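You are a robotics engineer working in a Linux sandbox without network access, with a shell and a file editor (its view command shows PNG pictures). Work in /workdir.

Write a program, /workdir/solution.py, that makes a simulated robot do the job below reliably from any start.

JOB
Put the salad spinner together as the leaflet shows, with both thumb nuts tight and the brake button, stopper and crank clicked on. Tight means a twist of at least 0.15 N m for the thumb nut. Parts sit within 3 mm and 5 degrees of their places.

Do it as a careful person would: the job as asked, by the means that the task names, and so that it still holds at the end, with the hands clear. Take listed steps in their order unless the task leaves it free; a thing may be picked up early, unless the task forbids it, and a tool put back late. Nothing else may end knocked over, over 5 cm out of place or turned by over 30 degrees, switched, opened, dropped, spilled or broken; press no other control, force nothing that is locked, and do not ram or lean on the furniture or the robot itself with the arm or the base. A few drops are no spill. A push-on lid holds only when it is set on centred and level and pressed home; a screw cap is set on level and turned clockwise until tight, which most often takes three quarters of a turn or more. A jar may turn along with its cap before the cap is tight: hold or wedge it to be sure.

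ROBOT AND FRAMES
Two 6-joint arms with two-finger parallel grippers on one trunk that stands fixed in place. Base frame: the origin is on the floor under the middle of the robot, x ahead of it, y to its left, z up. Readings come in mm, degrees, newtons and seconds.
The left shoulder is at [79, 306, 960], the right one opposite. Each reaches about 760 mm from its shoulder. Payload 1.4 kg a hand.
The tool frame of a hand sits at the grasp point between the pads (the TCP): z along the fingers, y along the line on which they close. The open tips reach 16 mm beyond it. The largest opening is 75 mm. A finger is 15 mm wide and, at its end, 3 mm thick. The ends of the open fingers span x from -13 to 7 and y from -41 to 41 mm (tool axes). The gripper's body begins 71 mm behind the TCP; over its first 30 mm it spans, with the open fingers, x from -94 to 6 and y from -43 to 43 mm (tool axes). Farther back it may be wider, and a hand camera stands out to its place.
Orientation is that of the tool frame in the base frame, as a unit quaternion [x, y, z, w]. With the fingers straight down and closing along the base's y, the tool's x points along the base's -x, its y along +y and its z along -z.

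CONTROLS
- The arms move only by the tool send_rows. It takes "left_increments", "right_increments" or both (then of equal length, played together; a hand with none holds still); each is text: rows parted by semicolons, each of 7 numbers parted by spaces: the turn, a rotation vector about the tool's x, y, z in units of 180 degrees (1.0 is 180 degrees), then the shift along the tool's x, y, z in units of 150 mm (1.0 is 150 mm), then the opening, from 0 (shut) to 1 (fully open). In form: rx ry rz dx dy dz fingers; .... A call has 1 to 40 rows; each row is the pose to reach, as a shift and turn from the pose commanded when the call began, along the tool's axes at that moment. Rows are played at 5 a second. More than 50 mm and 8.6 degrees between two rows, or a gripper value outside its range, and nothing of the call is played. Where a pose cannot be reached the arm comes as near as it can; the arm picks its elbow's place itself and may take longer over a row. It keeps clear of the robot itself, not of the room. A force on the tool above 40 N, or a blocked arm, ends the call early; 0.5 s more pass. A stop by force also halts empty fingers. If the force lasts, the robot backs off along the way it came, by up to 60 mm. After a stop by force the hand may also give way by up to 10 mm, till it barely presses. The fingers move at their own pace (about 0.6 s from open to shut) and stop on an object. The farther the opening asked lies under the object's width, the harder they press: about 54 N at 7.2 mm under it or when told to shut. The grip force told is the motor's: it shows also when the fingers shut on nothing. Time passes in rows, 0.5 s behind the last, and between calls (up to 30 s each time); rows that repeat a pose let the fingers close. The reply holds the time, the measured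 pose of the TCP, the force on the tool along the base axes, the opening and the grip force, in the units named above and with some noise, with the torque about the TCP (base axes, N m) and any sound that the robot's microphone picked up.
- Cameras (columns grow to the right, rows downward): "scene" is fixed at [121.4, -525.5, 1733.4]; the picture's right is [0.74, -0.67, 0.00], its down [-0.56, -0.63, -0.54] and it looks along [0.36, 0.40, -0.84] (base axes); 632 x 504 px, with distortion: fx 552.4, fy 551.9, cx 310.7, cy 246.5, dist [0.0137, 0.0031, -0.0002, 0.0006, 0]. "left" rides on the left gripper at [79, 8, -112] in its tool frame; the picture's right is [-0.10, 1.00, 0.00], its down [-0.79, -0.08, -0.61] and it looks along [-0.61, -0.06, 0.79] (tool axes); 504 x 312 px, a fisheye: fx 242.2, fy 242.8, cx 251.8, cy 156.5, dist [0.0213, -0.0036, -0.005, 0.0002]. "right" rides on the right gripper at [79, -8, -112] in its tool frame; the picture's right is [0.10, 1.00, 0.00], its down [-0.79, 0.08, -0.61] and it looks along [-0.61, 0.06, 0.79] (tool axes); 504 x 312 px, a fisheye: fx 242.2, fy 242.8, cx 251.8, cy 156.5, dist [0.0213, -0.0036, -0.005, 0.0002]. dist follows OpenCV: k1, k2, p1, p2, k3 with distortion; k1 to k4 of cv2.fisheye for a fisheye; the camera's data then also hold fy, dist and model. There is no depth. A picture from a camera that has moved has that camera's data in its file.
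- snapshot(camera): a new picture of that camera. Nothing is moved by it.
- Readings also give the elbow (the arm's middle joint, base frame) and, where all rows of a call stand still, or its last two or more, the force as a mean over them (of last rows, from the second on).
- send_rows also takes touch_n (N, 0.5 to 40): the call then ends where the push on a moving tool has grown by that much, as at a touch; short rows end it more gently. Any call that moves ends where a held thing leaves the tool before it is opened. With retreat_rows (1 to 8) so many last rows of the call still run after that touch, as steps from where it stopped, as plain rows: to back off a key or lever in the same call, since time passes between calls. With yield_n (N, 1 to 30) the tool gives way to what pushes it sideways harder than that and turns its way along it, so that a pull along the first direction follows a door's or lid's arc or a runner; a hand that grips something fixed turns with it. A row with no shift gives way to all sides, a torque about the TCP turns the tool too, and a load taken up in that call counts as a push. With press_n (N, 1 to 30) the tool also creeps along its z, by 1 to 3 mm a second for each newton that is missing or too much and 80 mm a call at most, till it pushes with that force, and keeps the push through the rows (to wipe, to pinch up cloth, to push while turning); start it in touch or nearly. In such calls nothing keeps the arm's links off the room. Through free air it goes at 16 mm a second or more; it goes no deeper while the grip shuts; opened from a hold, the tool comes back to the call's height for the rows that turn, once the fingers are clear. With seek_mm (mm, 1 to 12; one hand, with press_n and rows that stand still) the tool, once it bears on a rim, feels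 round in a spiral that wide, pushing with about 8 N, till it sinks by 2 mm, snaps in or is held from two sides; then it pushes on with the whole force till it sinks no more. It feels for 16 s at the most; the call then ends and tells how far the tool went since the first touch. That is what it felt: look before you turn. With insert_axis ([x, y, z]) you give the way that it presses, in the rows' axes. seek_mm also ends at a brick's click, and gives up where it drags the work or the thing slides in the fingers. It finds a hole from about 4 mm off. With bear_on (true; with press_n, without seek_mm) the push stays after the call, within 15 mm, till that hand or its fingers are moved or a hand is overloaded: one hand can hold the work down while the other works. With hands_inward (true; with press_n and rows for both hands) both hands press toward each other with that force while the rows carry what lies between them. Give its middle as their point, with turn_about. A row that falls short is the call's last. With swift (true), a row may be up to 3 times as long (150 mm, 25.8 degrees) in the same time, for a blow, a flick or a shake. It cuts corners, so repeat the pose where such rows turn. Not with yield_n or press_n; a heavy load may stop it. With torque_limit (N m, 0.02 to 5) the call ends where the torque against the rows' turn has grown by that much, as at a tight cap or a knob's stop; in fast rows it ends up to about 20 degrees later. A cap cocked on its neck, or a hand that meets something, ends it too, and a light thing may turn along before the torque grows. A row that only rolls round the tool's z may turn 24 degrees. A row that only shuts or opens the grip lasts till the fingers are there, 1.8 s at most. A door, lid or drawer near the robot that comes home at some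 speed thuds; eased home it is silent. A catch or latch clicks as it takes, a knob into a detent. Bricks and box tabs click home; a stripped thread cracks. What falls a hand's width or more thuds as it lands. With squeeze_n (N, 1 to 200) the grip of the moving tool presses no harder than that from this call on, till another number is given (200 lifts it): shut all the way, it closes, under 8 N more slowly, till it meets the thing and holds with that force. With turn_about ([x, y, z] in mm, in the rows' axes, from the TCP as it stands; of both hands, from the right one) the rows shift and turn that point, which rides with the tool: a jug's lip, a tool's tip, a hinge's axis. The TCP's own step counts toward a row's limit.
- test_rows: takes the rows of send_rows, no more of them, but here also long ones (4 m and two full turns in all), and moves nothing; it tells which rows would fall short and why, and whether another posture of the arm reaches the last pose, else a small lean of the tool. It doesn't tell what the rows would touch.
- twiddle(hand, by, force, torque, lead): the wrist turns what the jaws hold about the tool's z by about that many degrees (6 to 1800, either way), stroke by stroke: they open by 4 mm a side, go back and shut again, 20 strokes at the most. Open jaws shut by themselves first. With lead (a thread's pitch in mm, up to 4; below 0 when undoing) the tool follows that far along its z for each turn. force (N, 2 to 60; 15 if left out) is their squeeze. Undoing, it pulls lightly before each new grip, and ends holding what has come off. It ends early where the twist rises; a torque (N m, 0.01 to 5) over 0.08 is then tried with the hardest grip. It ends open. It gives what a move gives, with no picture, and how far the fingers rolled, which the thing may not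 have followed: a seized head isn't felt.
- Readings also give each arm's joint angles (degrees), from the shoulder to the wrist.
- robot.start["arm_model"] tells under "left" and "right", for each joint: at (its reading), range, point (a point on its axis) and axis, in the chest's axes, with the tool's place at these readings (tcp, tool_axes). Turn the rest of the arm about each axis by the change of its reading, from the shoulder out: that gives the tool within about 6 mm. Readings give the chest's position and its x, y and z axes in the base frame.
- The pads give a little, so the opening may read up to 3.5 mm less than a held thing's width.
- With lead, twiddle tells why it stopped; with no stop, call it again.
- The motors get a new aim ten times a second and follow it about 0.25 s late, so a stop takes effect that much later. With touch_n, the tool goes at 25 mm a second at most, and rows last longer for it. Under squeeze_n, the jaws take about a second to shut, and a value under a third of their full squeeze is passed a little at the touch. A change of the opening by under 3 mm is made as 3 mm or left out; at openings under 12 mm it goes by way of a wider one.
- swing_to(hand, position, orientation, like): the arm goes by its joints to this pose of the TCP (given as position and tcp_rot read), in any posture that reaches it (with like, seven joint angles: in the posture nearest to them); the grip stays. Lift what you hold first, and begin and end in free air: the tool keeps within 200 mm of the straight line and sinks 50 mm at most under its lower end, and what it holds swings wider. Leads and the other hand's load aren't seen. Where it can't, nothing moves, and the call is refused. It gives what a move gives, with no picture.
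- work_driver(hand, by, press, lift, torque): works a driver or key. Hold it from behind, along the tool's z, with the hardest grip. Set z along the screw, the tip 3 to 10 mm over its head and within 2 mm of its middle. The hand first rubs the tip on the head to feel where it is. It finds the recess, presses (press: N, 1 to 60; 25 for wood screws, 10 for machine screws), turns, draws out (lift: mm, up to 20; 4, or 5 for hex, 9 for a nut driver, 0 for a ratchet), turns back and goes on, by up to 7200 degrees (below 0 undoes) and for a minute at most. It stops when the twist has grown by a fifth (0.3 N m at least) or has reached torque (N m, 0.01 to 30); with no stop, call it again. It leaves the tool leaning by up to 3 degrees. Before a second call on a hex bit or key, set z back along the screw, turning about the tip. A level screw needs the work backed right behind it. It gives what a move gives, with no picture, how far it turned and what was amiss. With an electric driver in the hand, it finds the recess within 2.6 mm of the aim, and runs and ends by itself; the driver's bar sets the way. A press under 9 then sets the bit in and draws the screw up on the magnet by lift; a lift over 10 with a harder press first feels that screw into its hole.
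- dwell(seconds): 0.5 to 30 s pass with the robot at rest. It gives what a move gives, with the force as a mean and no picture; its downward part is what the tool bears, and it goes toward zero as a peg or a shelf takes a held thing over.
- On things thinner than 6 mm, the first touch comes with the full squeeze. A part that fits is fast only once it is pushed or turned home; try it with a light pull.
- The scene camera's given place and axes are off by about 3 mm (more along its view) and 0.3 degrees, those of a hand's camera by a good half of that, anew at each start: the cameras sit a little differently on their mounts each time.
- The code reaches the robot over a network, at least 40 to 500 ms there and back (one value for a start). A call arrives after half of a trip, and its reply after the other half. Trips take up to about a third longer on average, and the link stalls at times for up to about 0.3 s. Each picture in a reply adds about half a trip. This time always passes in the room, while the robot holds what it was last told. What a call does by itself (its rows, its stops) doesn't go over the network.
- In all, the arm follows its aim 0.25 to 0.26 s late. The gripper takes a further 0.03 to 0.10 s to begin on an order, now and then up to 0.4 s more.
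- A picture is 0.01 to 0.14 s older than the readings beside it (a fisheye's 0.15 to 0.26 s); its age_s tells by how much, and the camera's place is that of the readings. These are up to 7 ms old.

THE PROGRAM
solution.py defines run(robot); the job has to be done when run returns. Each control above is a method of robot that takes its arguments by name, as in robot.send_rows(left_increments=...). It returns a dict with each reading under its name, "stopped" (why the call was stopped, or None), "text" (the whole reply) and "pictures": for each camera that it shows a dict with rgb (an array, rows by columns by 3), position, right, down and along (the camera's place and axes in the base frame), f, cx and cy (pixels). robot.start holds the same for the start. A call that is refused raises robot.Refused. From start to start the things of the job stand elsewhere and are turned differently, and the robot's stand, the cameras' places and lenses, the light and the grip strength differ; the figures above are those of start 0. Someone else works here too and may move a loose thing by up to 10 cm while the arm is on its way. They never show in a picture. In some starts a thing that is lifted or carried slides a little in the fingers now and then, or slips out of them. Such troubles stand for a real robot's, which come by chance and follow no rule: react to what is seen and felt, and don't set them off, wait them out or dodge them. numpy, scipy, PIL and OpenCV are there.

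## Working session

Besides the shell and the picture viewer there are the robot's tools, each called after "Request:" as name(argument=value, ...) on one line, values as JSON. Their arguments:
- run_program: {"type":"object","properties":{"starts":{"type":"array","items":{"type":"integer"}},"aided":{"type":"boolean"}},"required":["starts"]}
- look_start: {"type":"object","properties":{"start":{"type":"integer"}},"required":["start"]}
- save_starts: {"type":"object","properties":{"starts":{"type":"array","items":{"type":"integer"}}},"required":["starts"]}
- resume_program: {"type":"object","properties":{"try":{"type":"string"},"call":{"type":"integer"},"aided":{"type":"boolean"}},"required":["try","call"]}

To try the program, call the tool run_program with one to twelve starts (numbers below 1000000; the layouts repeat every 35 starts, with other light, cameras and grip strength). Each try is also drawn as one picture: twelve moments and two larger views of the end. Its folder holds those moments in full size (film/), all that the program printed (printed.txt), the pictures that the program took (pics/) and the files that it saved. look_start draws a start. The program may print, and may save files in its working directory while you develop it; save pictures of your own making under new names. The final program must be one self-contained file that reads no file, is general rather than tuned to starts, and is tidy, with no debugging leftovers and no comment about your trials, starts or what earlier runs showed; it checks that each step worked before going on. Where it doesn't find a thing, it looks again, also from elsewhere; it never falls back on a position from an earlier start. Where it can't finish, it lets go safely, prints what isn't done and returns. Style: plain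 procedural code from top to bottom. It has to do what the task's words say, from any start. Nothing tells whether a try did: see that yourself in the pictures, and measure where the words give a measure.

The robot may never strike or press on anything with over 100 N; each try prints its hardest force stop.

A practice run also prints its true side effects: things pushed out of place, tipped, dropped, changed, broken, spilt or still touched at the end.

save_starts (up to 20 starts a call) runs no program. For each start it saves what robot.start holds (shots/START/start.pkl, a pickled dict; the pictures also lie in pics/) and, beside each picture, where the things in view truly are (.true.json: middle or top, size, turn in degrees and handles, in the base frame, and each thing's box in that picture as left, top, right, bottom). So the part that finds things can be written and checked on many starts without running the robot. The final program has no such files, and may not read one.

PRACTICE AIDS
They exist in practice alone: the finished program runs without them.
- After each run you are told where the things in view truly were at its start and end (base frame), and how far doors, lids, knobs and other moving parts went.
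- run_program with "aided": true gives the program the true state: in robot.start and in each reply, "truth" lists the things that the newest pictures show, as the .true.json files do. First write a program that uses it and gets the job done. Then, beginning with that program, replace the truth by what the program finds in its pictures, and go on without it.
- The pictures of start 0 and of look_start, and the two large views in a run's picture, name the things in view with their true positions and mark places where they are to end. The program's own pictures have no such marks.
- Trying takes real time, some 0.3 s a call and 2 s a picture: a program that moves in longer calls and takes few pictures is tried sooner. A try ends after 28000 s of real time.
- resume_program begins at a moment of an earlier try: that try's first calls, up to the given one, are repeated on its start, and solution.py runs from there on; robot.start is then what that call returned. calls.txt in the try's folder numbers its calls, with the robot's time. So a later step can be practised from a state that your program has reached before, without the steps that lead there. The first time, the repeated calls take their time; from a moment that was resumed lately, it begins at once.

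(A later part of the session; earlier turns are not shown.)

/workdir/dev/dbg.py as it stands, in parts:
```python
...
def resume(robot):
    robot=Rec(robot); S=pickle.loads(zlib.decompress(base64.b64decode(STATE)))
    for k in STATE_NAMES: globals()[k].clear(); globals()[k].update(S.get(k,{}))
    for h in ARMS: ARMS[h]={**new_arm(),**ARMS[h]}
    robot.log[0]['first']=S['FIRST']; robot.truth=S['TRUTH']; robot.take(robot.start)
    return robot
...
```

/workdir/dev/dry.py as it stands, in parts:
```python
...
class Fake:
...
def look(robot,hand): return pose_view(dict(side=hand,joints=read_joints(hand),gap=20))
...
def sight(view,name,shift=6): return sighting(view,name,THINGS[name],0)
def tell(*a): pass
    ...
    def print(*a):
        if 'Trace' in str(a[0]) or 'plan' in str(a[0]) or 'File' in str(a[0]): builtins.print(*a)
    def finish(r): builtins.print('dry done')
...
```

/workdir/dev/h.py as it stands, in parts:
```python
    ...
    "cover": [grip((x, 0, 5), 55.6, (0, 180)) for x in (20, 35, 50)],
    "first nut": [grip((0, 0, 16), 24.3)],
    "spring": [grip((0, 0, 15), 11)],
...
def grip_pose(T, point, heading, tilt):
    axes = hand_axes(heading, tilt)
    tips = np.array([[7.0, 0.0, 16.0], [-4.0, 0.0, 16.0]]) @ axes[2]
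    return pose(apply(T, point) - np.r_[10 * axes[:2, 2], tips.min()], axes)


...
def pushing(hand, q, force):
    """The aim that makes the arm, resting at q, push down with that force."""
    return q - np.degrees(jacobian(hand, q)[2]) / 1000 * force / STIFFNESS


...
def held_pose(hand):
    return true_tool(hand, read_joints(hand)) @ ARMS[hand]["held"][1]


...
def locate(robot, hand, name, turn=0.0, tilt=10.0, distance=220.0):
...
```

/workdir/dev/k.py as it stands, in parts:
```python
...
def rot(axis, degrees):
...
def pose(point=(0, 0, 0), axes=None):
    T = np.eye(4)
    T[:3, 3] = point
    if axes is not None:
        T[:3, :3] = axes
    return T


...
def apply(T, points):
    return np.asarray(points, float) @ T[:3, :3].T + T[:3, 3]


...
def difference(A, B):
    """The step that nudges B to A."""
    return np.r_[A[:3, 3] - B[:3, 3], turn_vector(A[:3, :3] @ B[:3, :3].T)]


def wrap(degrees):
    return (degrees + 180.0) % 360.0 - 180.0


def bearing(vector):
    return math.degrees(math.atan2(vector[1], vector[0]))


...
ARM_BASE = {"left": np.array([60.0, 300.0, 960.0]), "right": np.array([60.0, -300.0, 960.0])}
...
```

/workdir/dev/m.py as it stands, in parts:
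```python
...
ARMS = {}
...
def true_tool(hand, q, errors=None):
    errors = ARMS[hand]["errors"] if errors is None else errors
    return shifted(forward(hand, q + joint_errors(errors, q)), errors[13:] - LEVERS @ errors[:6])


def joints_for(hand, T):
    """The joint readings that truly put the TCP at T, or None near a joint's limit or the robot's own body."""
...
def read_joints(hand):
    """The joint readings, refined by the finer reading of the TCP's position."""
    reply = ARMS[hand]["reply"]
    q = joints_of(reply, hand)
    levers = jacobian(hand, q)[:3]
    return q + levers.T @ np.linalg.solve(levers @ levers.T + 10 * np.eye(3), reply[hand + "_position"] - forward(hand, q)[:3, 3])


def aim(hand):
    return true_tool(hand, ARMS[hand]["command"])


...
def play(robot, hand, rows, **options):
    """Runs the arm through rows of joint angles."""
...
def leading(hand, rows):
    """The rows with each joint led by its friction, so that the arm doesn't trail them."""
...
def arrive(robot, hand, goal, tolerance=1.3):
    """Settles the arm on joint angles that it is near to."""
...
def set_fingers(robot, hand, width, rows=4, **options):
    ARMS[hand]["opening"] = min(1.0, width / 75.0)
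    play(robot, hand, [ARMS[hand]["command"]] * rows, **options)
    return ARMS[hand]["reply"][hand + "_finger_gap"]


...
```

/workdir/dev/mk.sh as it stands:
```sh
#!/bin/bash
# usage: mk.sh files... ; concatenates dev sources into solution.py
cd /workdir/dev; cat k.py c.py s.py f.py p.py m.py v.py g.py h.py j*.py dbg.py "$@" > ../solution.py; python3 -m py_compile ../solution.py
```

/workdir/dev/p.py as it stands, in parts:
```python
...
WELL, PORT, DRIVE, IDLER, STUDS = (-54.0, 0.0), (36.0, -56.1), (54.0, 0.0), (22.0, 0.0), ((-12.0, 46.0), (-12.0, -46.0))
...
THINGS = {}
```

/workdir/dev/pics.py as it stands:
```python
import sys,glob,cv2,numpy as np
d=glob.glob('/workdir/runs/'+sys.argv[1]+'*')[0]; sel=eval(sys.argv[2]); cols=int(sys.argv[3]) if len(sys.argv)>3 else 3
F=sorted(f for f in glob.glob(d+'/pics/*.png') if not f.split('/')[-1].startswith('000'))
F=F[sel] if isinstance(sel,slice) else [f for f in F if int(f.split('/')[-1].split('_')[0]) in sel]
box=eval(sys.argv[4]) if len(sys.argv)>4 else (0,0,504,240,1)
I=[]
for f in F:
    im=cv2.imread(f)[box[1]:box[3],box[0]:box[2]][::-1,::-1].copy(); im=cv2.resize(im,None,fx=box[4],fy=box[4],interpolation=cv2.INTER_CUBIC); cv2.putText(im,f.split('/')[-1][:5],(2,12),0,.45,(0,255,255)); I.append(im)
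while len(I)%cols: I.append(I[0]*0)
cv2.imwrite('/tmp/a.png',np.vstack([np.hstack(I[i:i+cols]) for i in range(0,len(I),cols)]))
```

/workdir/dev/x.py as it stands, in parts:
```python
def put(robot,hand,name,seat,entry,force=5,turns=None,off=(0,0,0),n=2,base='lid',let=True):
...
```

```bash
cd /workdir/dev; cat ../runs/023_start33/out.txt | cut -c1-400;  python3 pics.py 023 "slice(0,10)" 5 "(152,30,352,190,1.5)"
```

```text
locate lid q0.91 [-0.6  0.6  2.2  1.  -0.3 -0.9]
  true lid [452.0, -67.0, 838.0] yaw -95.0 tilt 0 [824.0, 852.0]
  true cover [456.0, -94.0, 843.0] yaw -95.0 tilt 0 [834.0, 852.0]
  true drive gear [453.0, -121.0, 850.0] yaw -114.0 tilt 0 [834.0, 866.0]
plan first nut cost 0.5 q [-24.  33.  21. -63.   0.  -1.] [ 34.  39. -15. -33.  -4. -34.] tilt 8
pick look first nut q0.87 [ 0.6  1.3 -0.  -0.  -0.   0. ]
pick look first nut q0.85 [ 0.3  1.   0.  -0.   0.   0. ]
landed [-1.8  0.4 -0.2  0.1  0.5  0.2]
  arrive [ 3.2 -0.9  4.3]
  arrive [0.3 0.3 0.5]
gap 23.5 moved [ 0.2 -0.2  0.6 -0.2 -0.2 -0.1]
held first nut q0.77 [ 0.1  0.2 -0.  -0.1 -0.1  0. ]
== first nut held call 237 t 550.7
held first nut q0.87 [-0.2  0.6  0.  -0.1 -1.5  0. ]
lid (0.93, array([ 0.4, -0.7,  0. ,  0.2,  0.1,  0.1]))
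held first nut q0.83 [ 0.1  0.2  0.  -0.  -1.6  0. ]
lid (0.93, array([-0.1,  0.2,  0.1,  0.2, -0.1, -0.1]))
  arrive [-0.3 -0.4  0.1]
  off [0.28 0.46] [-7.  -0.4  0.7 -0.2]
  off [0.83 1.21] [-7.  -0.3  0.6 -0.1]
  off [1.42 1.37] [-7.1 -0.3  0.4 -0.1]
  off [0.61 0.71] [-7.  -0.4  0.6 -0.1]
  off [0.27 0.29] [-7.3 -0.5  0.7 -0. ]
lowered [-1.7 -1.1  5.8 -0.4  0.9  0. ] [-2.4, -0.8, -0.4]
pressed [-1.4 -0.8  5.4 -0.4  0.8  0. ] [0.2, -0.3, 3.1] []
pressed [-1.  -1.   5.3 -0.4  0.8 -0. ] [1.4, 0.7, 5.7] []
  true nutA [445.0, -431.0, 758.0] yaw -85.0 tilt 0 [744.0, 772.0]
  true nutB [414.0, -52.0, 859.0] yaw -57.0 tilt 0 [845.0, 873.0]
  true lid [452.0, -67.0, 838.0] yaw -95.0 tilt 0 [824.0, 852.0]
    ['fingers rolled: 720.0', 'strokes: 5'] F [2.3, 1.5, 0.4] M [0.03, -0.04, 0.02] gap 74.9 z 885.6 q6 -33.6
  true nutA [445.0, -431.0, 758.0] yaw -85.0 tilt 0 [744.0, 772.0]
  true nutB [429.0, -39.0, 861.0] yaw -23.0 tilt 4 [846.0, 876.0]
  true lid [455.0, -71.0, 842.0] yaw -126.0 tilt 4 [820.0, 864.0]
    ['fingers rolled: 378.0', 'strokes: 5'] F [0.9, -0.3, -0.3] M [-0.01, 0.01, -0.01] gap 74.6 z 876.3 q6 -108.2
  true nutA [445.0, -431.0, 758.0] yaw -85.0 tilt 0 [744.0, 772.0]
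  true nutB [435.0, -35.0, 860.0] yaw -75.0 tilt 4 [845.0, 876.0]
  true lid [451.0, -73.0, 842.0] yaw -142.0 tilt 4 [820.0, 864.0]
    ['fingers rolled: 275.0', 'strokes: 3', 'stopped: the grip shut on nothing'] F [1.4, 0.9, 0.3] M [0.02, 0.0, 0.01] gap 0.0 z 878.3 q6 18.6
  true nutA [445.0, -431.0, 758.0] yaw -85.0 tilt 0 [744.0, 772.0]
  true nutB [439.0, -39.0, 863.0] yaw 9.0 tilt 4 [847.0, 878.0]
  true lid [437.0, -80.0, 843.0] yaw -167.0 tilt 4 [819.0, 866.0]
```

View /tmp/a.png

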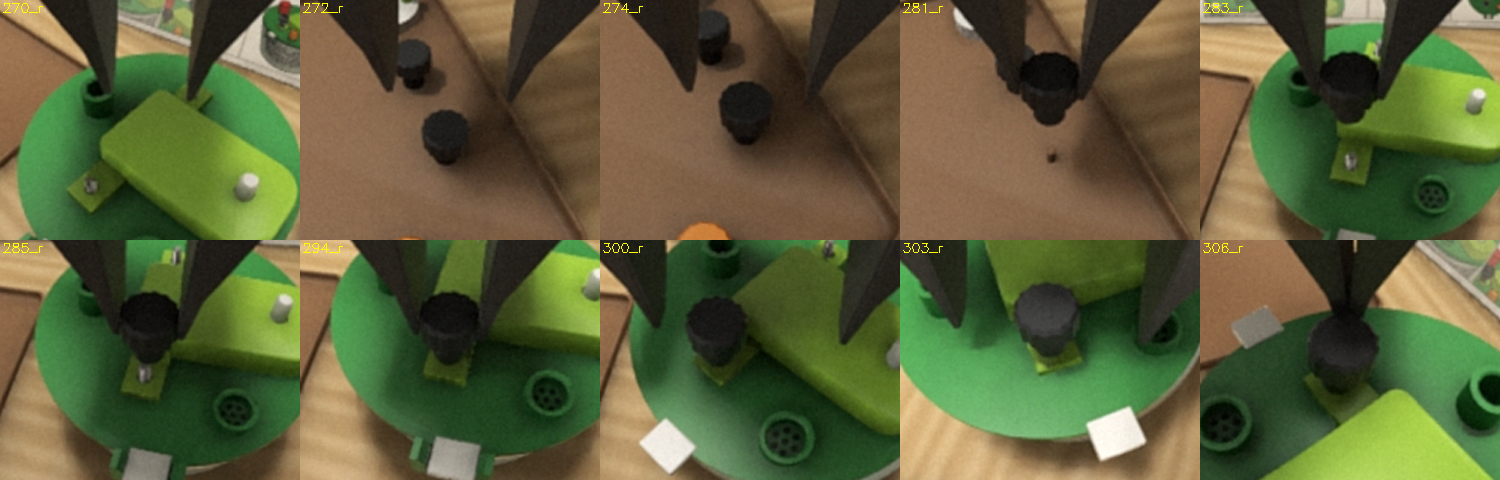

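```bash
cd /workdir/dev; sed -i 's/"first nut": \[grip((0, 0, 16), 24.3)\]/"first nut": [grip((0, 0, 18), 24.3)]/' h.py; cat >> x.py <<'E'
def say(hand):
    r=ARMS[hand]['reply']; print('   ',[l[:200] for l in r['text'].split('\n') if not l.startswith(('left_','right_','time','chest')) and 'allow' not in l],'F',r[hand+'_force'],'M',r[hand+'_ft_torque'],'gap',r[hand+'_finger_gap'],'z',r[hand+'_position'][2])
def about(T,point,angle):
    return pose(point,rot('z',angle))@pose(-point)@T
E
cat > r2.py <<'E'
def run(robot):
    robot = resume(robot)
    try:
        hand='right'; locate(robot,hand,'lid',0,10,220); arm=ARMS[hand]
        goal=put(robot,hand,'first nut',pose(STUDS[1]+(4.5,)),12,let=False,n=1)
        tip=held_pose(hand)[2,3]+18
        for k in range(14):
            play(robot, hand, [read_joints(hand) - arm["sag"]] * 2)
            set_fingers(robot,hand,36,3); arm['held']=None
            stud=pose(apply(THINGS['lid'],STUDS[1]+(0,))); stud[2,3]=tip
            ahead=bearing(stud[:3,3]-ARM_BASE[hand])
            here=aim(hand); h0=bearing(-here[:3,0]); t0=np.degrees(np.arccos(-here[2,2]))
            n=int(abs(wrap(ahead+70-h0))/7)+2
            rows=[joints_for(hand,grip_pose(stud,(0,0,0),h0+wrap(ahead+70-h0)*s,t0+(4-t0)*s)) for s in np.linspace(0,1,n)[1:]]
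            play(robot,hand,leading(hand,[q-arm['sag'] for q in rows]))
            v=look(robot,hand); s=sight(v,'lid'); print('lid',round(s['quality'],2),difference(s['pose'],THINGS['lid']).round(1)); THINGS['lid']=s['pose']; tell(robot,'nutB','lid')
            stud=pose(apply(THINGS['lid'],STUDS[1]+(0,))); stud[2,3]=tip
            T=grip_pose(stud,(0,0,0),ahead+70,4)
            arrive(robot,hand,joints_for(hand,T),1.5)
            set_fingers(robot,hand,0,5,squeeze_n=25)
            T=true_tool(hand,read_joints(hand)); z0=T[2,3]
            way=[joints_for(hand,about(T,stud[:3,3],-a))-arm['sag'] for a in np.arange(0,141,5)]
            rows=leading(hand,way)[:-1]
            rows=[pushing(hand,q,6*min(1,(i+1)/3)) for i,q in enumerate(rows)]
            try: play(robot,hand,rows,torque_limit=0.25)
            except Trouble: pass
            d=difference(true_tool(hand,read_joints(hand)),about(T,stud[:3,3],-140)); print(k,'end',d.round(1)); say(hand)
            tip+=d[2]*0.0-0.3
            if arm['reply']['stopped'] and k>1:
                look(robot,hand); tell(robot,'nutB','lid')
                cnt=arm['cnt']=arm.get('cnt',0)+1
                if cnt>1: break
    except Exception:
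        print(traceback.format_exc()[-700:])
    finish(robot)
E
python3 dry.py st.py x.py r2.py; ./mk.sh st.py x.py r2.py
```

```text
plan first nut cost 0.5 q [-24.  32.  21. -63.   0.  -1.] [ 34.  39. -15. -33.  -4. -33.] tilt 8
dry done
```

Request:
resume_program(try="019_start33", call=225, aided=true)

```text
start 33: the program ran to its end; ended at 917 s after 128 calls; force stops 0; side effects: spinner nut1 is still touched; picture: runs/024_start33/film.png
truly, at the start (base frame, mm): spinner bowl middle [386.0, -59.0, 790.0], turned -95.0 degrees; spinner basket middle [460.0, 267.0, 792.0], turned -91.0 degrees; spinner lid middle [449.0, -284.0, 758.0], turned -85.0 degrees; yellow pinion middle [335.0, 304.0, 755.0], turned -91.0 degrees; blue idler gear middle [334.0, 234.0, 755.0], turned -91.0 degrees; white drive gear middle [332.0, 149.0, 766.0], turned -91.0 degrees; gear cover middle [458.0, 125.0, 753.0], turned -91.0 degrees; brake spring middle [257.0, -209.0, 753.0], turned -109.0 degrees; thumb nut middle [445.0, -431.0, 758.0], turned -85.0 degrees; thumb nut middle [387.0, -435.0, 758.0], turned -85.0 degrees; crank wheel middle [518.0, -424.0, 761.0], turned -85.0 degrees; brake button middle [325.0, -345.0, 754.0], turned -85.0 degrees; rinse stopper middle [330.0, -402.0, 754.0], turned -85.0 degrees; second spinner tray middle [425.0, -332.0, 747.0], turned -85.0 degrees; first spinner tray middle [413.0, 208.0, 748.0], turned -91.0 degrees
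truly, at the end (base frame, mm): spinner bowl middle [452.0, -67.0, 790.0], turned -96.0 degrees; spinner basket middle [458.0, -68.0, 798.0], turned -123.0 degrees; spinner lid middle [451.0, -67.0, 838.0], turned -96.0 degrees; white drive gear middle [451.0, -121.0, 850.0], turned -115.0 degrees; gear cover middle [454.0, -94.0, 843.0], turned -97.0 degrees; brake spring middle [257.0, -209.0, 753.0], turned -109.0 degrees; thumb nut middle [445.0, -430.0, 758.0], turned -85.0 degrees; thumb nut middle [413.0, -50.0, 854.0], turned 166.0 degrees; crank wheel middle [518.0, -424.0, 761.0], turned -85.0 degrees; brake button middle [326.0, -345.0, 754.0], turned -85.0 degrees; rinse stopper middle [330.0, -402.0, 754.0], turned -85.0 degrees; first spinner tray middle [414.0, 208.0, 748.0], turned -91.0 degrees; second spinner tray middle [425.0, -332.0, 747.0], turned -85.0 degrees; salad spinner leaflet middle [742.0, -30.0, 873.0], turned -83.0 degrees; green napkin middle [571.0, 508.0, 757.0], its own corners [[652.0, 569.0, 741.0], [596.0, 468.0, 741.0], [578.0, 362.0, 741.0], [459.0, 589.0, 741.0]], 40% lying open
    [] F [1.6, 0.5, 4.5] M [0.13, 0.03, 0.08] gap 23.8 z 876.0
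```

```bash
cd /workdir/dev; sed -n '/lowered/,$p' ../runs/024_start33/out.txt | grep -v arrive | cut -c1-300
```

```text
lowered [-0.6 -0.3  8.8 -0.2  0.4  0.1] [-1.5, -1.0, 0.2]
pressed [-1.4 -0.4  5.2 -0.5  0.8  0.2] [1.4, 0.9, 4.8] []
lid 0.71 [-1.4  0.3  1.3  0.3  0.2  0.8]
  true nutB [414.0, -52.0, 859.0] yaw -45.0 tilt 0 [845.0, 873.0]
  true lid [452.0, -67.0, 838.0] yaw -95.0 tilt 0 [824.0, 852.0]
0 end [ 1.2 -0.9 -1.7 -0.  -0.4  0.5]
    [] F [2.5, 2.1, 6.0] M [-0.14, 0.14, 0.07] gap 23.8 z 881.0
lid 0.73 [ 0.1  0.  -0.3  0.   0.1 -0.4]
  true nutB [414.0, -52.0, 859.0] yaw 176.0 tilt 0 [845.0, 873.0]
  true lid [452.0, -67.0, 838.0] yaw -95.0 tilt 0 [824.0, 852.0]
1 end [-0.1 -1.2 -1.2 -0.1  0.4  2.8]
    ['stopped in row 30 (right hand): the torque grew by the amount asked; the commanded pose is now the measured one'] F [-0.6, 0.2, 0.4] M [0.14, -0.06, -0.01] gap 23.8 z 881.9
lid 0.77 [-0.7 -0.3 -0.1 -0.1  0.   0. ]
  true nutB [414.0, -52.0, 858.0] yaw 40.0 tilt 0 [844.0, 872.0]
  true lid [452.0, -68.0, 838.0] yaw -95.0 tilt 0 [824.0, 852.0]
2 end [ 1.7 -0.5 -1.6 -0.1 -0.1  0.6]
    [] F [1.7, 0.0, 5.7] M [0.17, -0.05, 0.05] gap 23.8 z 879.9
lid 0.73 [ 0.4  0.6  0.5  0.  -0.1 -0.1]
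  true nutB [414.0, -52.0, 858.0] yaw -100.0 tilt 0 [844.0, 872.0]
  true lid [452.0, -67.0, 838.0] yaw -95.0 tilt 0 [824.0, 852.0]
3 end [ 1.7 -1.1 -1.9 -0.4 -0.1  0.8]
    [] F [2.0, 0.3, 4.8] M [0.3, -0.14, 0.07] gap 23.8 z 878.6
lid 0.74 [ 0.2 -0.1 -0.2  0.   0.1 -0.2]
  true nutB [414.0, -51.0, 857.0] yaw 121.0 tilt 0 [843.0, 871.0]
  true lid [452.0, -67.0, 838.0] yaw -96.0 tilt 0 [824.0, 852.0]
4 end [ 1.8 -1.6 -1.7 -0.5 -0.1  0.6]
    [] F [1.8, 0.5, 5.1] M [0.19, -0.24, 0.04] gap 23.5 z 878.9
lid 0.72 [-0.   0.1  0.1 -0.1 -0.  -0. ]
  true nutB [414.0, -51.0, 857.0] yaw -19.0 tilt 0 [843.0, 871.0]
  true lid [452.0, -67.0, 838.0] yaw -96.0 tilt 0 [824.0, 852.0]
5 end [ 1.8 -1.4 -2.1 -0.4 -0.2  0.7]
    [] F [0.3, 0.9, 4.1] M [0.18, -0.13, 0.06] gap 23.5 z 879.8
lid 0.75 [ 0.3 -0.2 -0.2  0.   0.  -0.1]
  true nutB [414.0, -51.0, 857.0] yaw -158.0 tilt 0 [843.0, 871.0]
  true lid [453.0, -67.0, 838.0] yaw -96.0 tilt 0 [824.0, 852.0]
6 end [ 1.2 -1.  -1.7 -0.3  0.1  0.3]
    [] F [2.6, 0.1, 6.0] M [0.2, -0.12, 0.06] gap 23.5 z 879.1
lid 0.75 [-0.5  0.2  0.2  0.1 -0.1 -0.2]
  true nutB [414.0, -51.0, 856.0] yaw 63.0 tilt 0 [842.0, 870.0]
  true lid [452.0, -67.0, 838.0] yaw -96.0 tilt 0 [824.0, 852.0]
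7 end [ 0.9 -1.7 -1.9 -0.   0.1  0.3]
    [] F [2.3, 0.7, 6.6] M [0.09, 0.09, 0.04] gap 23.8 z 877.3
lid 0.67 [-1.   0.9 -0.5 -0.5 -0.8 -1. ]
  true nutB [413.0, -51.0, 856.0] yaw -77.0 tilt 0 [842.0, 870.0]
  true lid [452.0, -67.0, 838.0] yaw -96.0 tilt 0 [824.0, 852.0]
8 end [ 2.5 -2.8 -1.8 -0.5 -0.3  0.3]
    [] F [2.5, 0.4, 5.1] M [0.16, -0.03, 0.05] gap 23.8 z 879.1
lid 0.75 [ 1.4 -0.8  0.4  0.6  0.8  0.7]
  true nutB [413.0, -51.0, 855.0] yaw 144.0 tilt 0 [841.0, 869.0]
  true lid [452.0, -67.0, 838.0] yaw -96.0 tilt 0 [824.0, 852.0]
9 end [ 1.2 -2.2 -1.9 -0.3  0.3  0.7]
    [] F [1.7, 0.6, 5.8] M [0.2, -0.17, 0.05] gap 23.5 z 878.5
lid 0.68 [-1.5  0.9 -0.3 -0.7 -0.4 -0.8]
  true nutB [414.0, -51.0, 855.0] yaw 4.0 tilt 0 [841.0, 869.0]
  true lid [452.0, -67.0, 838.0] yaw -96.0 tilt 0 [824.0, 852.0]
10 end [ 2.6 -3.3 -1.7 -0.7 -0.3  0.3]
    [] F [0.5, -0.2, 3.9] M [0.22, -0.11, 0.08] gap 23.5 z 876.8
lid 0.7 [-0.1 -0.5 -0.   0.1 -0.3 -0.4]
  true nutB [413.0, -51.0, 855.0] yaw -136.0 tilt 0 [841.0, 869.0]
  true lid [452.0, -67.0, 838.0] yaw -96.0 tilt 0 [824.0, 852.0]
11 end [ 1.9 -2.7 -1.7 -0.6 -0.3  0.3]
    [] F [2.8, 0.5, 6.2] M [0.04, 0.05, 0.04] gap 23.8 z 877.6
lid 0.7 [-0.3  1.   0.3 -0.2  0.   0.2]
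  true nutB [413.0, -51.0, 854.0] yaw 85.0 tilt 0 [840.0, 868.0]
  true lid [451.0, -67.0, 838.0] yaw -96.0 tilt 0 [824.0, 852.0]
12 end [ 2.2 -2.9 -1.3 -0.5  0.   0.3]
    [] F [1.6, -1.9, 5.6] M [0.29, -0.17, 0.07] gap 23.8 z 877.1
lid 0.72 [ 0.  -0.9 -0.   0.3 -0.1 -0.3]
  true nutB [413.0, -50.0, 854.0] yaw -54.0 tilt 0 [840.0, 868.0]
  true lid [451.0, -67.0, 838.0] yaw -96.0 tilt 0 [824.0, 852.0]
13 end [ 1.8 -2.7 -1.6 -0.6 -0.3  0.1]
    [] F [1.6, 0.5, 4.5] M [0.13, 0.03, 0.08] gap 23.8 z 876.0
```

```bash
cd /workdir/dev; ls -la; cat mk.sh; wc -l *.py
```

```text
total 728152
drwxr-xr-x 2 agent agent      4096 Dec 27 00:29 .
drwxr-xr-x 8 agent agent      4096 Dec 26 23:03 ..
-rw-r--r-- 1 agent agent 297569636 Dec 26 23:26 allviews.pkl
-rw-r--r-- 1 agent agent      4485 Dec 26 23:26 ba.pkl
-rw-r--r-- 1 agent agent      1372 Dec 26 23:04 c.py
-rw-r--r-- 1 agent agent      3361 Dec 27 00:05 dbg.py
-rw-r--r-- 1 agent agent      2042 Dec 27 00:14 dry.py
-rw-r--r-- 1 agent agent      1703 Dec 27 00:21 ev.py
-rw-r--r-- 1 agent agent      5145 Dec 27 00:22 f.py
-rw-r--r-- 1 agent agent      5540 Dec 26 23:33 f_old.py
-rw-r--r-- 1 agent agent      4264 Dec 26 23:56 g.py
-rw-r--r-- 1 agent agent      8143 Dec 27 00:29 h.py
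-rw-r--r-- 1 agent agent      2757 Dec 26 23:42 j1.py
-rw-r--r-- 1 agent agent      4296 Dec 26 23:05 k.py
-rw-r--r-- 1 agent agent      1050 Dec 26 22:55 kin0.py
-rw-r--r-- 1 agent agent      6120 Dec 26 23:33 lib.py
-rw-r--r-- 1 agent agent  95819183 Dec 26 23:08 lidviews.pkl
-rw-r--r-- 1 agent agent      7785 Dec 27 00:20 m.py
-rw-r--r-- 1 agent agent      1454 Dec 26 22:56 m0.py
-rwxr-xr-x 1 agent agent       219 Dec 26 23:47 mk.sh
-rw-r--r-- 1 agent agent       564 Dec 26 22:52 mont.py
-rw-r--r-- 1 agent agent      4493 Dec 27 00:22 p.py
-rw-r--r-- 1 agent agent       769 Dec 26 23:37 pics.py
-rw-r--r-- 1 agent agent       885 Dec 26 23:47 r1.py
-rw-r--r-- 1 agent agent      2057 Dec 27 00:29 r2.py
-rw-r--r-- 1 agent agent       511 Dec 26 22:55 rec.py
-rw-r--r-- 1 agent agent       702 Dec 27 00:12 rep.py
-rw-r--r-- 1 agent agent       689 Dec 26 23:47 res.py
-rw-r--r-- 1 agent agent      6806 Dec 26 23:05 s.py
-rw-r--r-- 1 agent agent      2339 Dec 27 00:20 sol.py
-rw-r--r-- 1 agent agent      4042 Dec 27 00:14 st.py
-rw-r--r-- 1 agent agent 283312324 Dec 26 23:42 survey.pkl
-rw-r--r-- 1 agent agent       434 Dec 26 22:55 t1.py
-rw-r--r-- 1 agent agent       382 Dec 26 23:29 t10.py
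-rw-r--r-- 1 agent agent      1116 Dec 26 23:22 t11.py
-rw-r--r-- 1 agent agent      8593 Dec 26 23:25 t12.py
-rw-r--r-- 1 agent agent      1770 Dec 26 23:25 t13.py
-rw-r--r-- 1 agent agent       376 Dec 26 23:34 t14.py
-rw-r--r-- 1 agent agent      1458 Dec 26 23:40 t15.py
-rw-r--r-- 1 agent agent      1067 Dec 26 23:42 t16.py
-rw-r--r-- 1 agent agent       434 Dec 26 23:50 t17.py
-rw-r--r-- 1 agent agent       432 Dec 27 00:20 t18.py
-rw-r--r-- 1 agent agent      1602 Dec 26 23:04 t2.py
-rw-r--r-- 1 agent agent      1296 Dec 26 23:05 t3.py
-rw-r--r-- 1 agent agent       930 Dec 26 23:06 t4.py
-rw-r--r-- 1 agent agent      1480 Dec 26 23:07 t5.py
-rw-r--r-- 1 agent agent      1243 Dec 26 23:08 t6.py
-rw-r--r-- 1 agent agent      1675 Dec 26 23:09 t7.py
-rw-r--r-- 1 agent agent      1778 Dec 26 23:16 t8.py
-rw-r--r-- 1 agent agent      3536 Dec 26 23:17 t9.py
-rw-r--r-- 1 agent agent     10722 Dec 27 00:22 v.py
-rw-r--r-- 1 agent agent  68645894 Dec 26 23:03 v17.pkl
-rw-r--r-- 1 agent agent      2521 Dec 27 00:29 x.py
-rw-r--r-- 1 agent agent      2229 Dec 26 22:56 x2.py
-rw-r--r-- 1 agent agent      2396 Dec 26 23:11 x3.py
#!/bin/bash
# usage: mk.sh files... ; concatenates dev sources into solution.py
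cd /workdir/dev; cat k.py c.py s.py f.py p.py m.py v.py g.py h.py j*.py dbg.py "$@" > ../solution.py; python3 -m py_compile ../solution.py
    32 c.py
    60 dbg.py
    35 dry.py
    29 ev.py
    95 f.py
    98 f_old.py
    78 g.py
   170 h.py
    59 j1.py
   130 k.py
    25 kin0.py
    90 lib.py
   175 m.py
    29 m0.py
    11 mont.py
    62 p.py
    10 pics.py
    18 r1.py
    35 r2.py
    12 rec.py
     8 rep.py
    12 res.py
   115 s.py
    42 sol.py
     1 st.py
    10 t1.py
     6 t10.py
    16 t11.py
    94 t12.py
    25 t13.py
     9 t14.py
    25 t15.py
    15 t16.py
     8 t17.py
     5 t18.py
    21 t2.py
    19 t3.py
    17 t4.py
    21 t5.py
    18 t6.py
    29 t7.py
    25 t8.py
    46 t9.py
   199 v.py
    40 x.py
    41 x2.py
    34 x3.py
  2154 total
```

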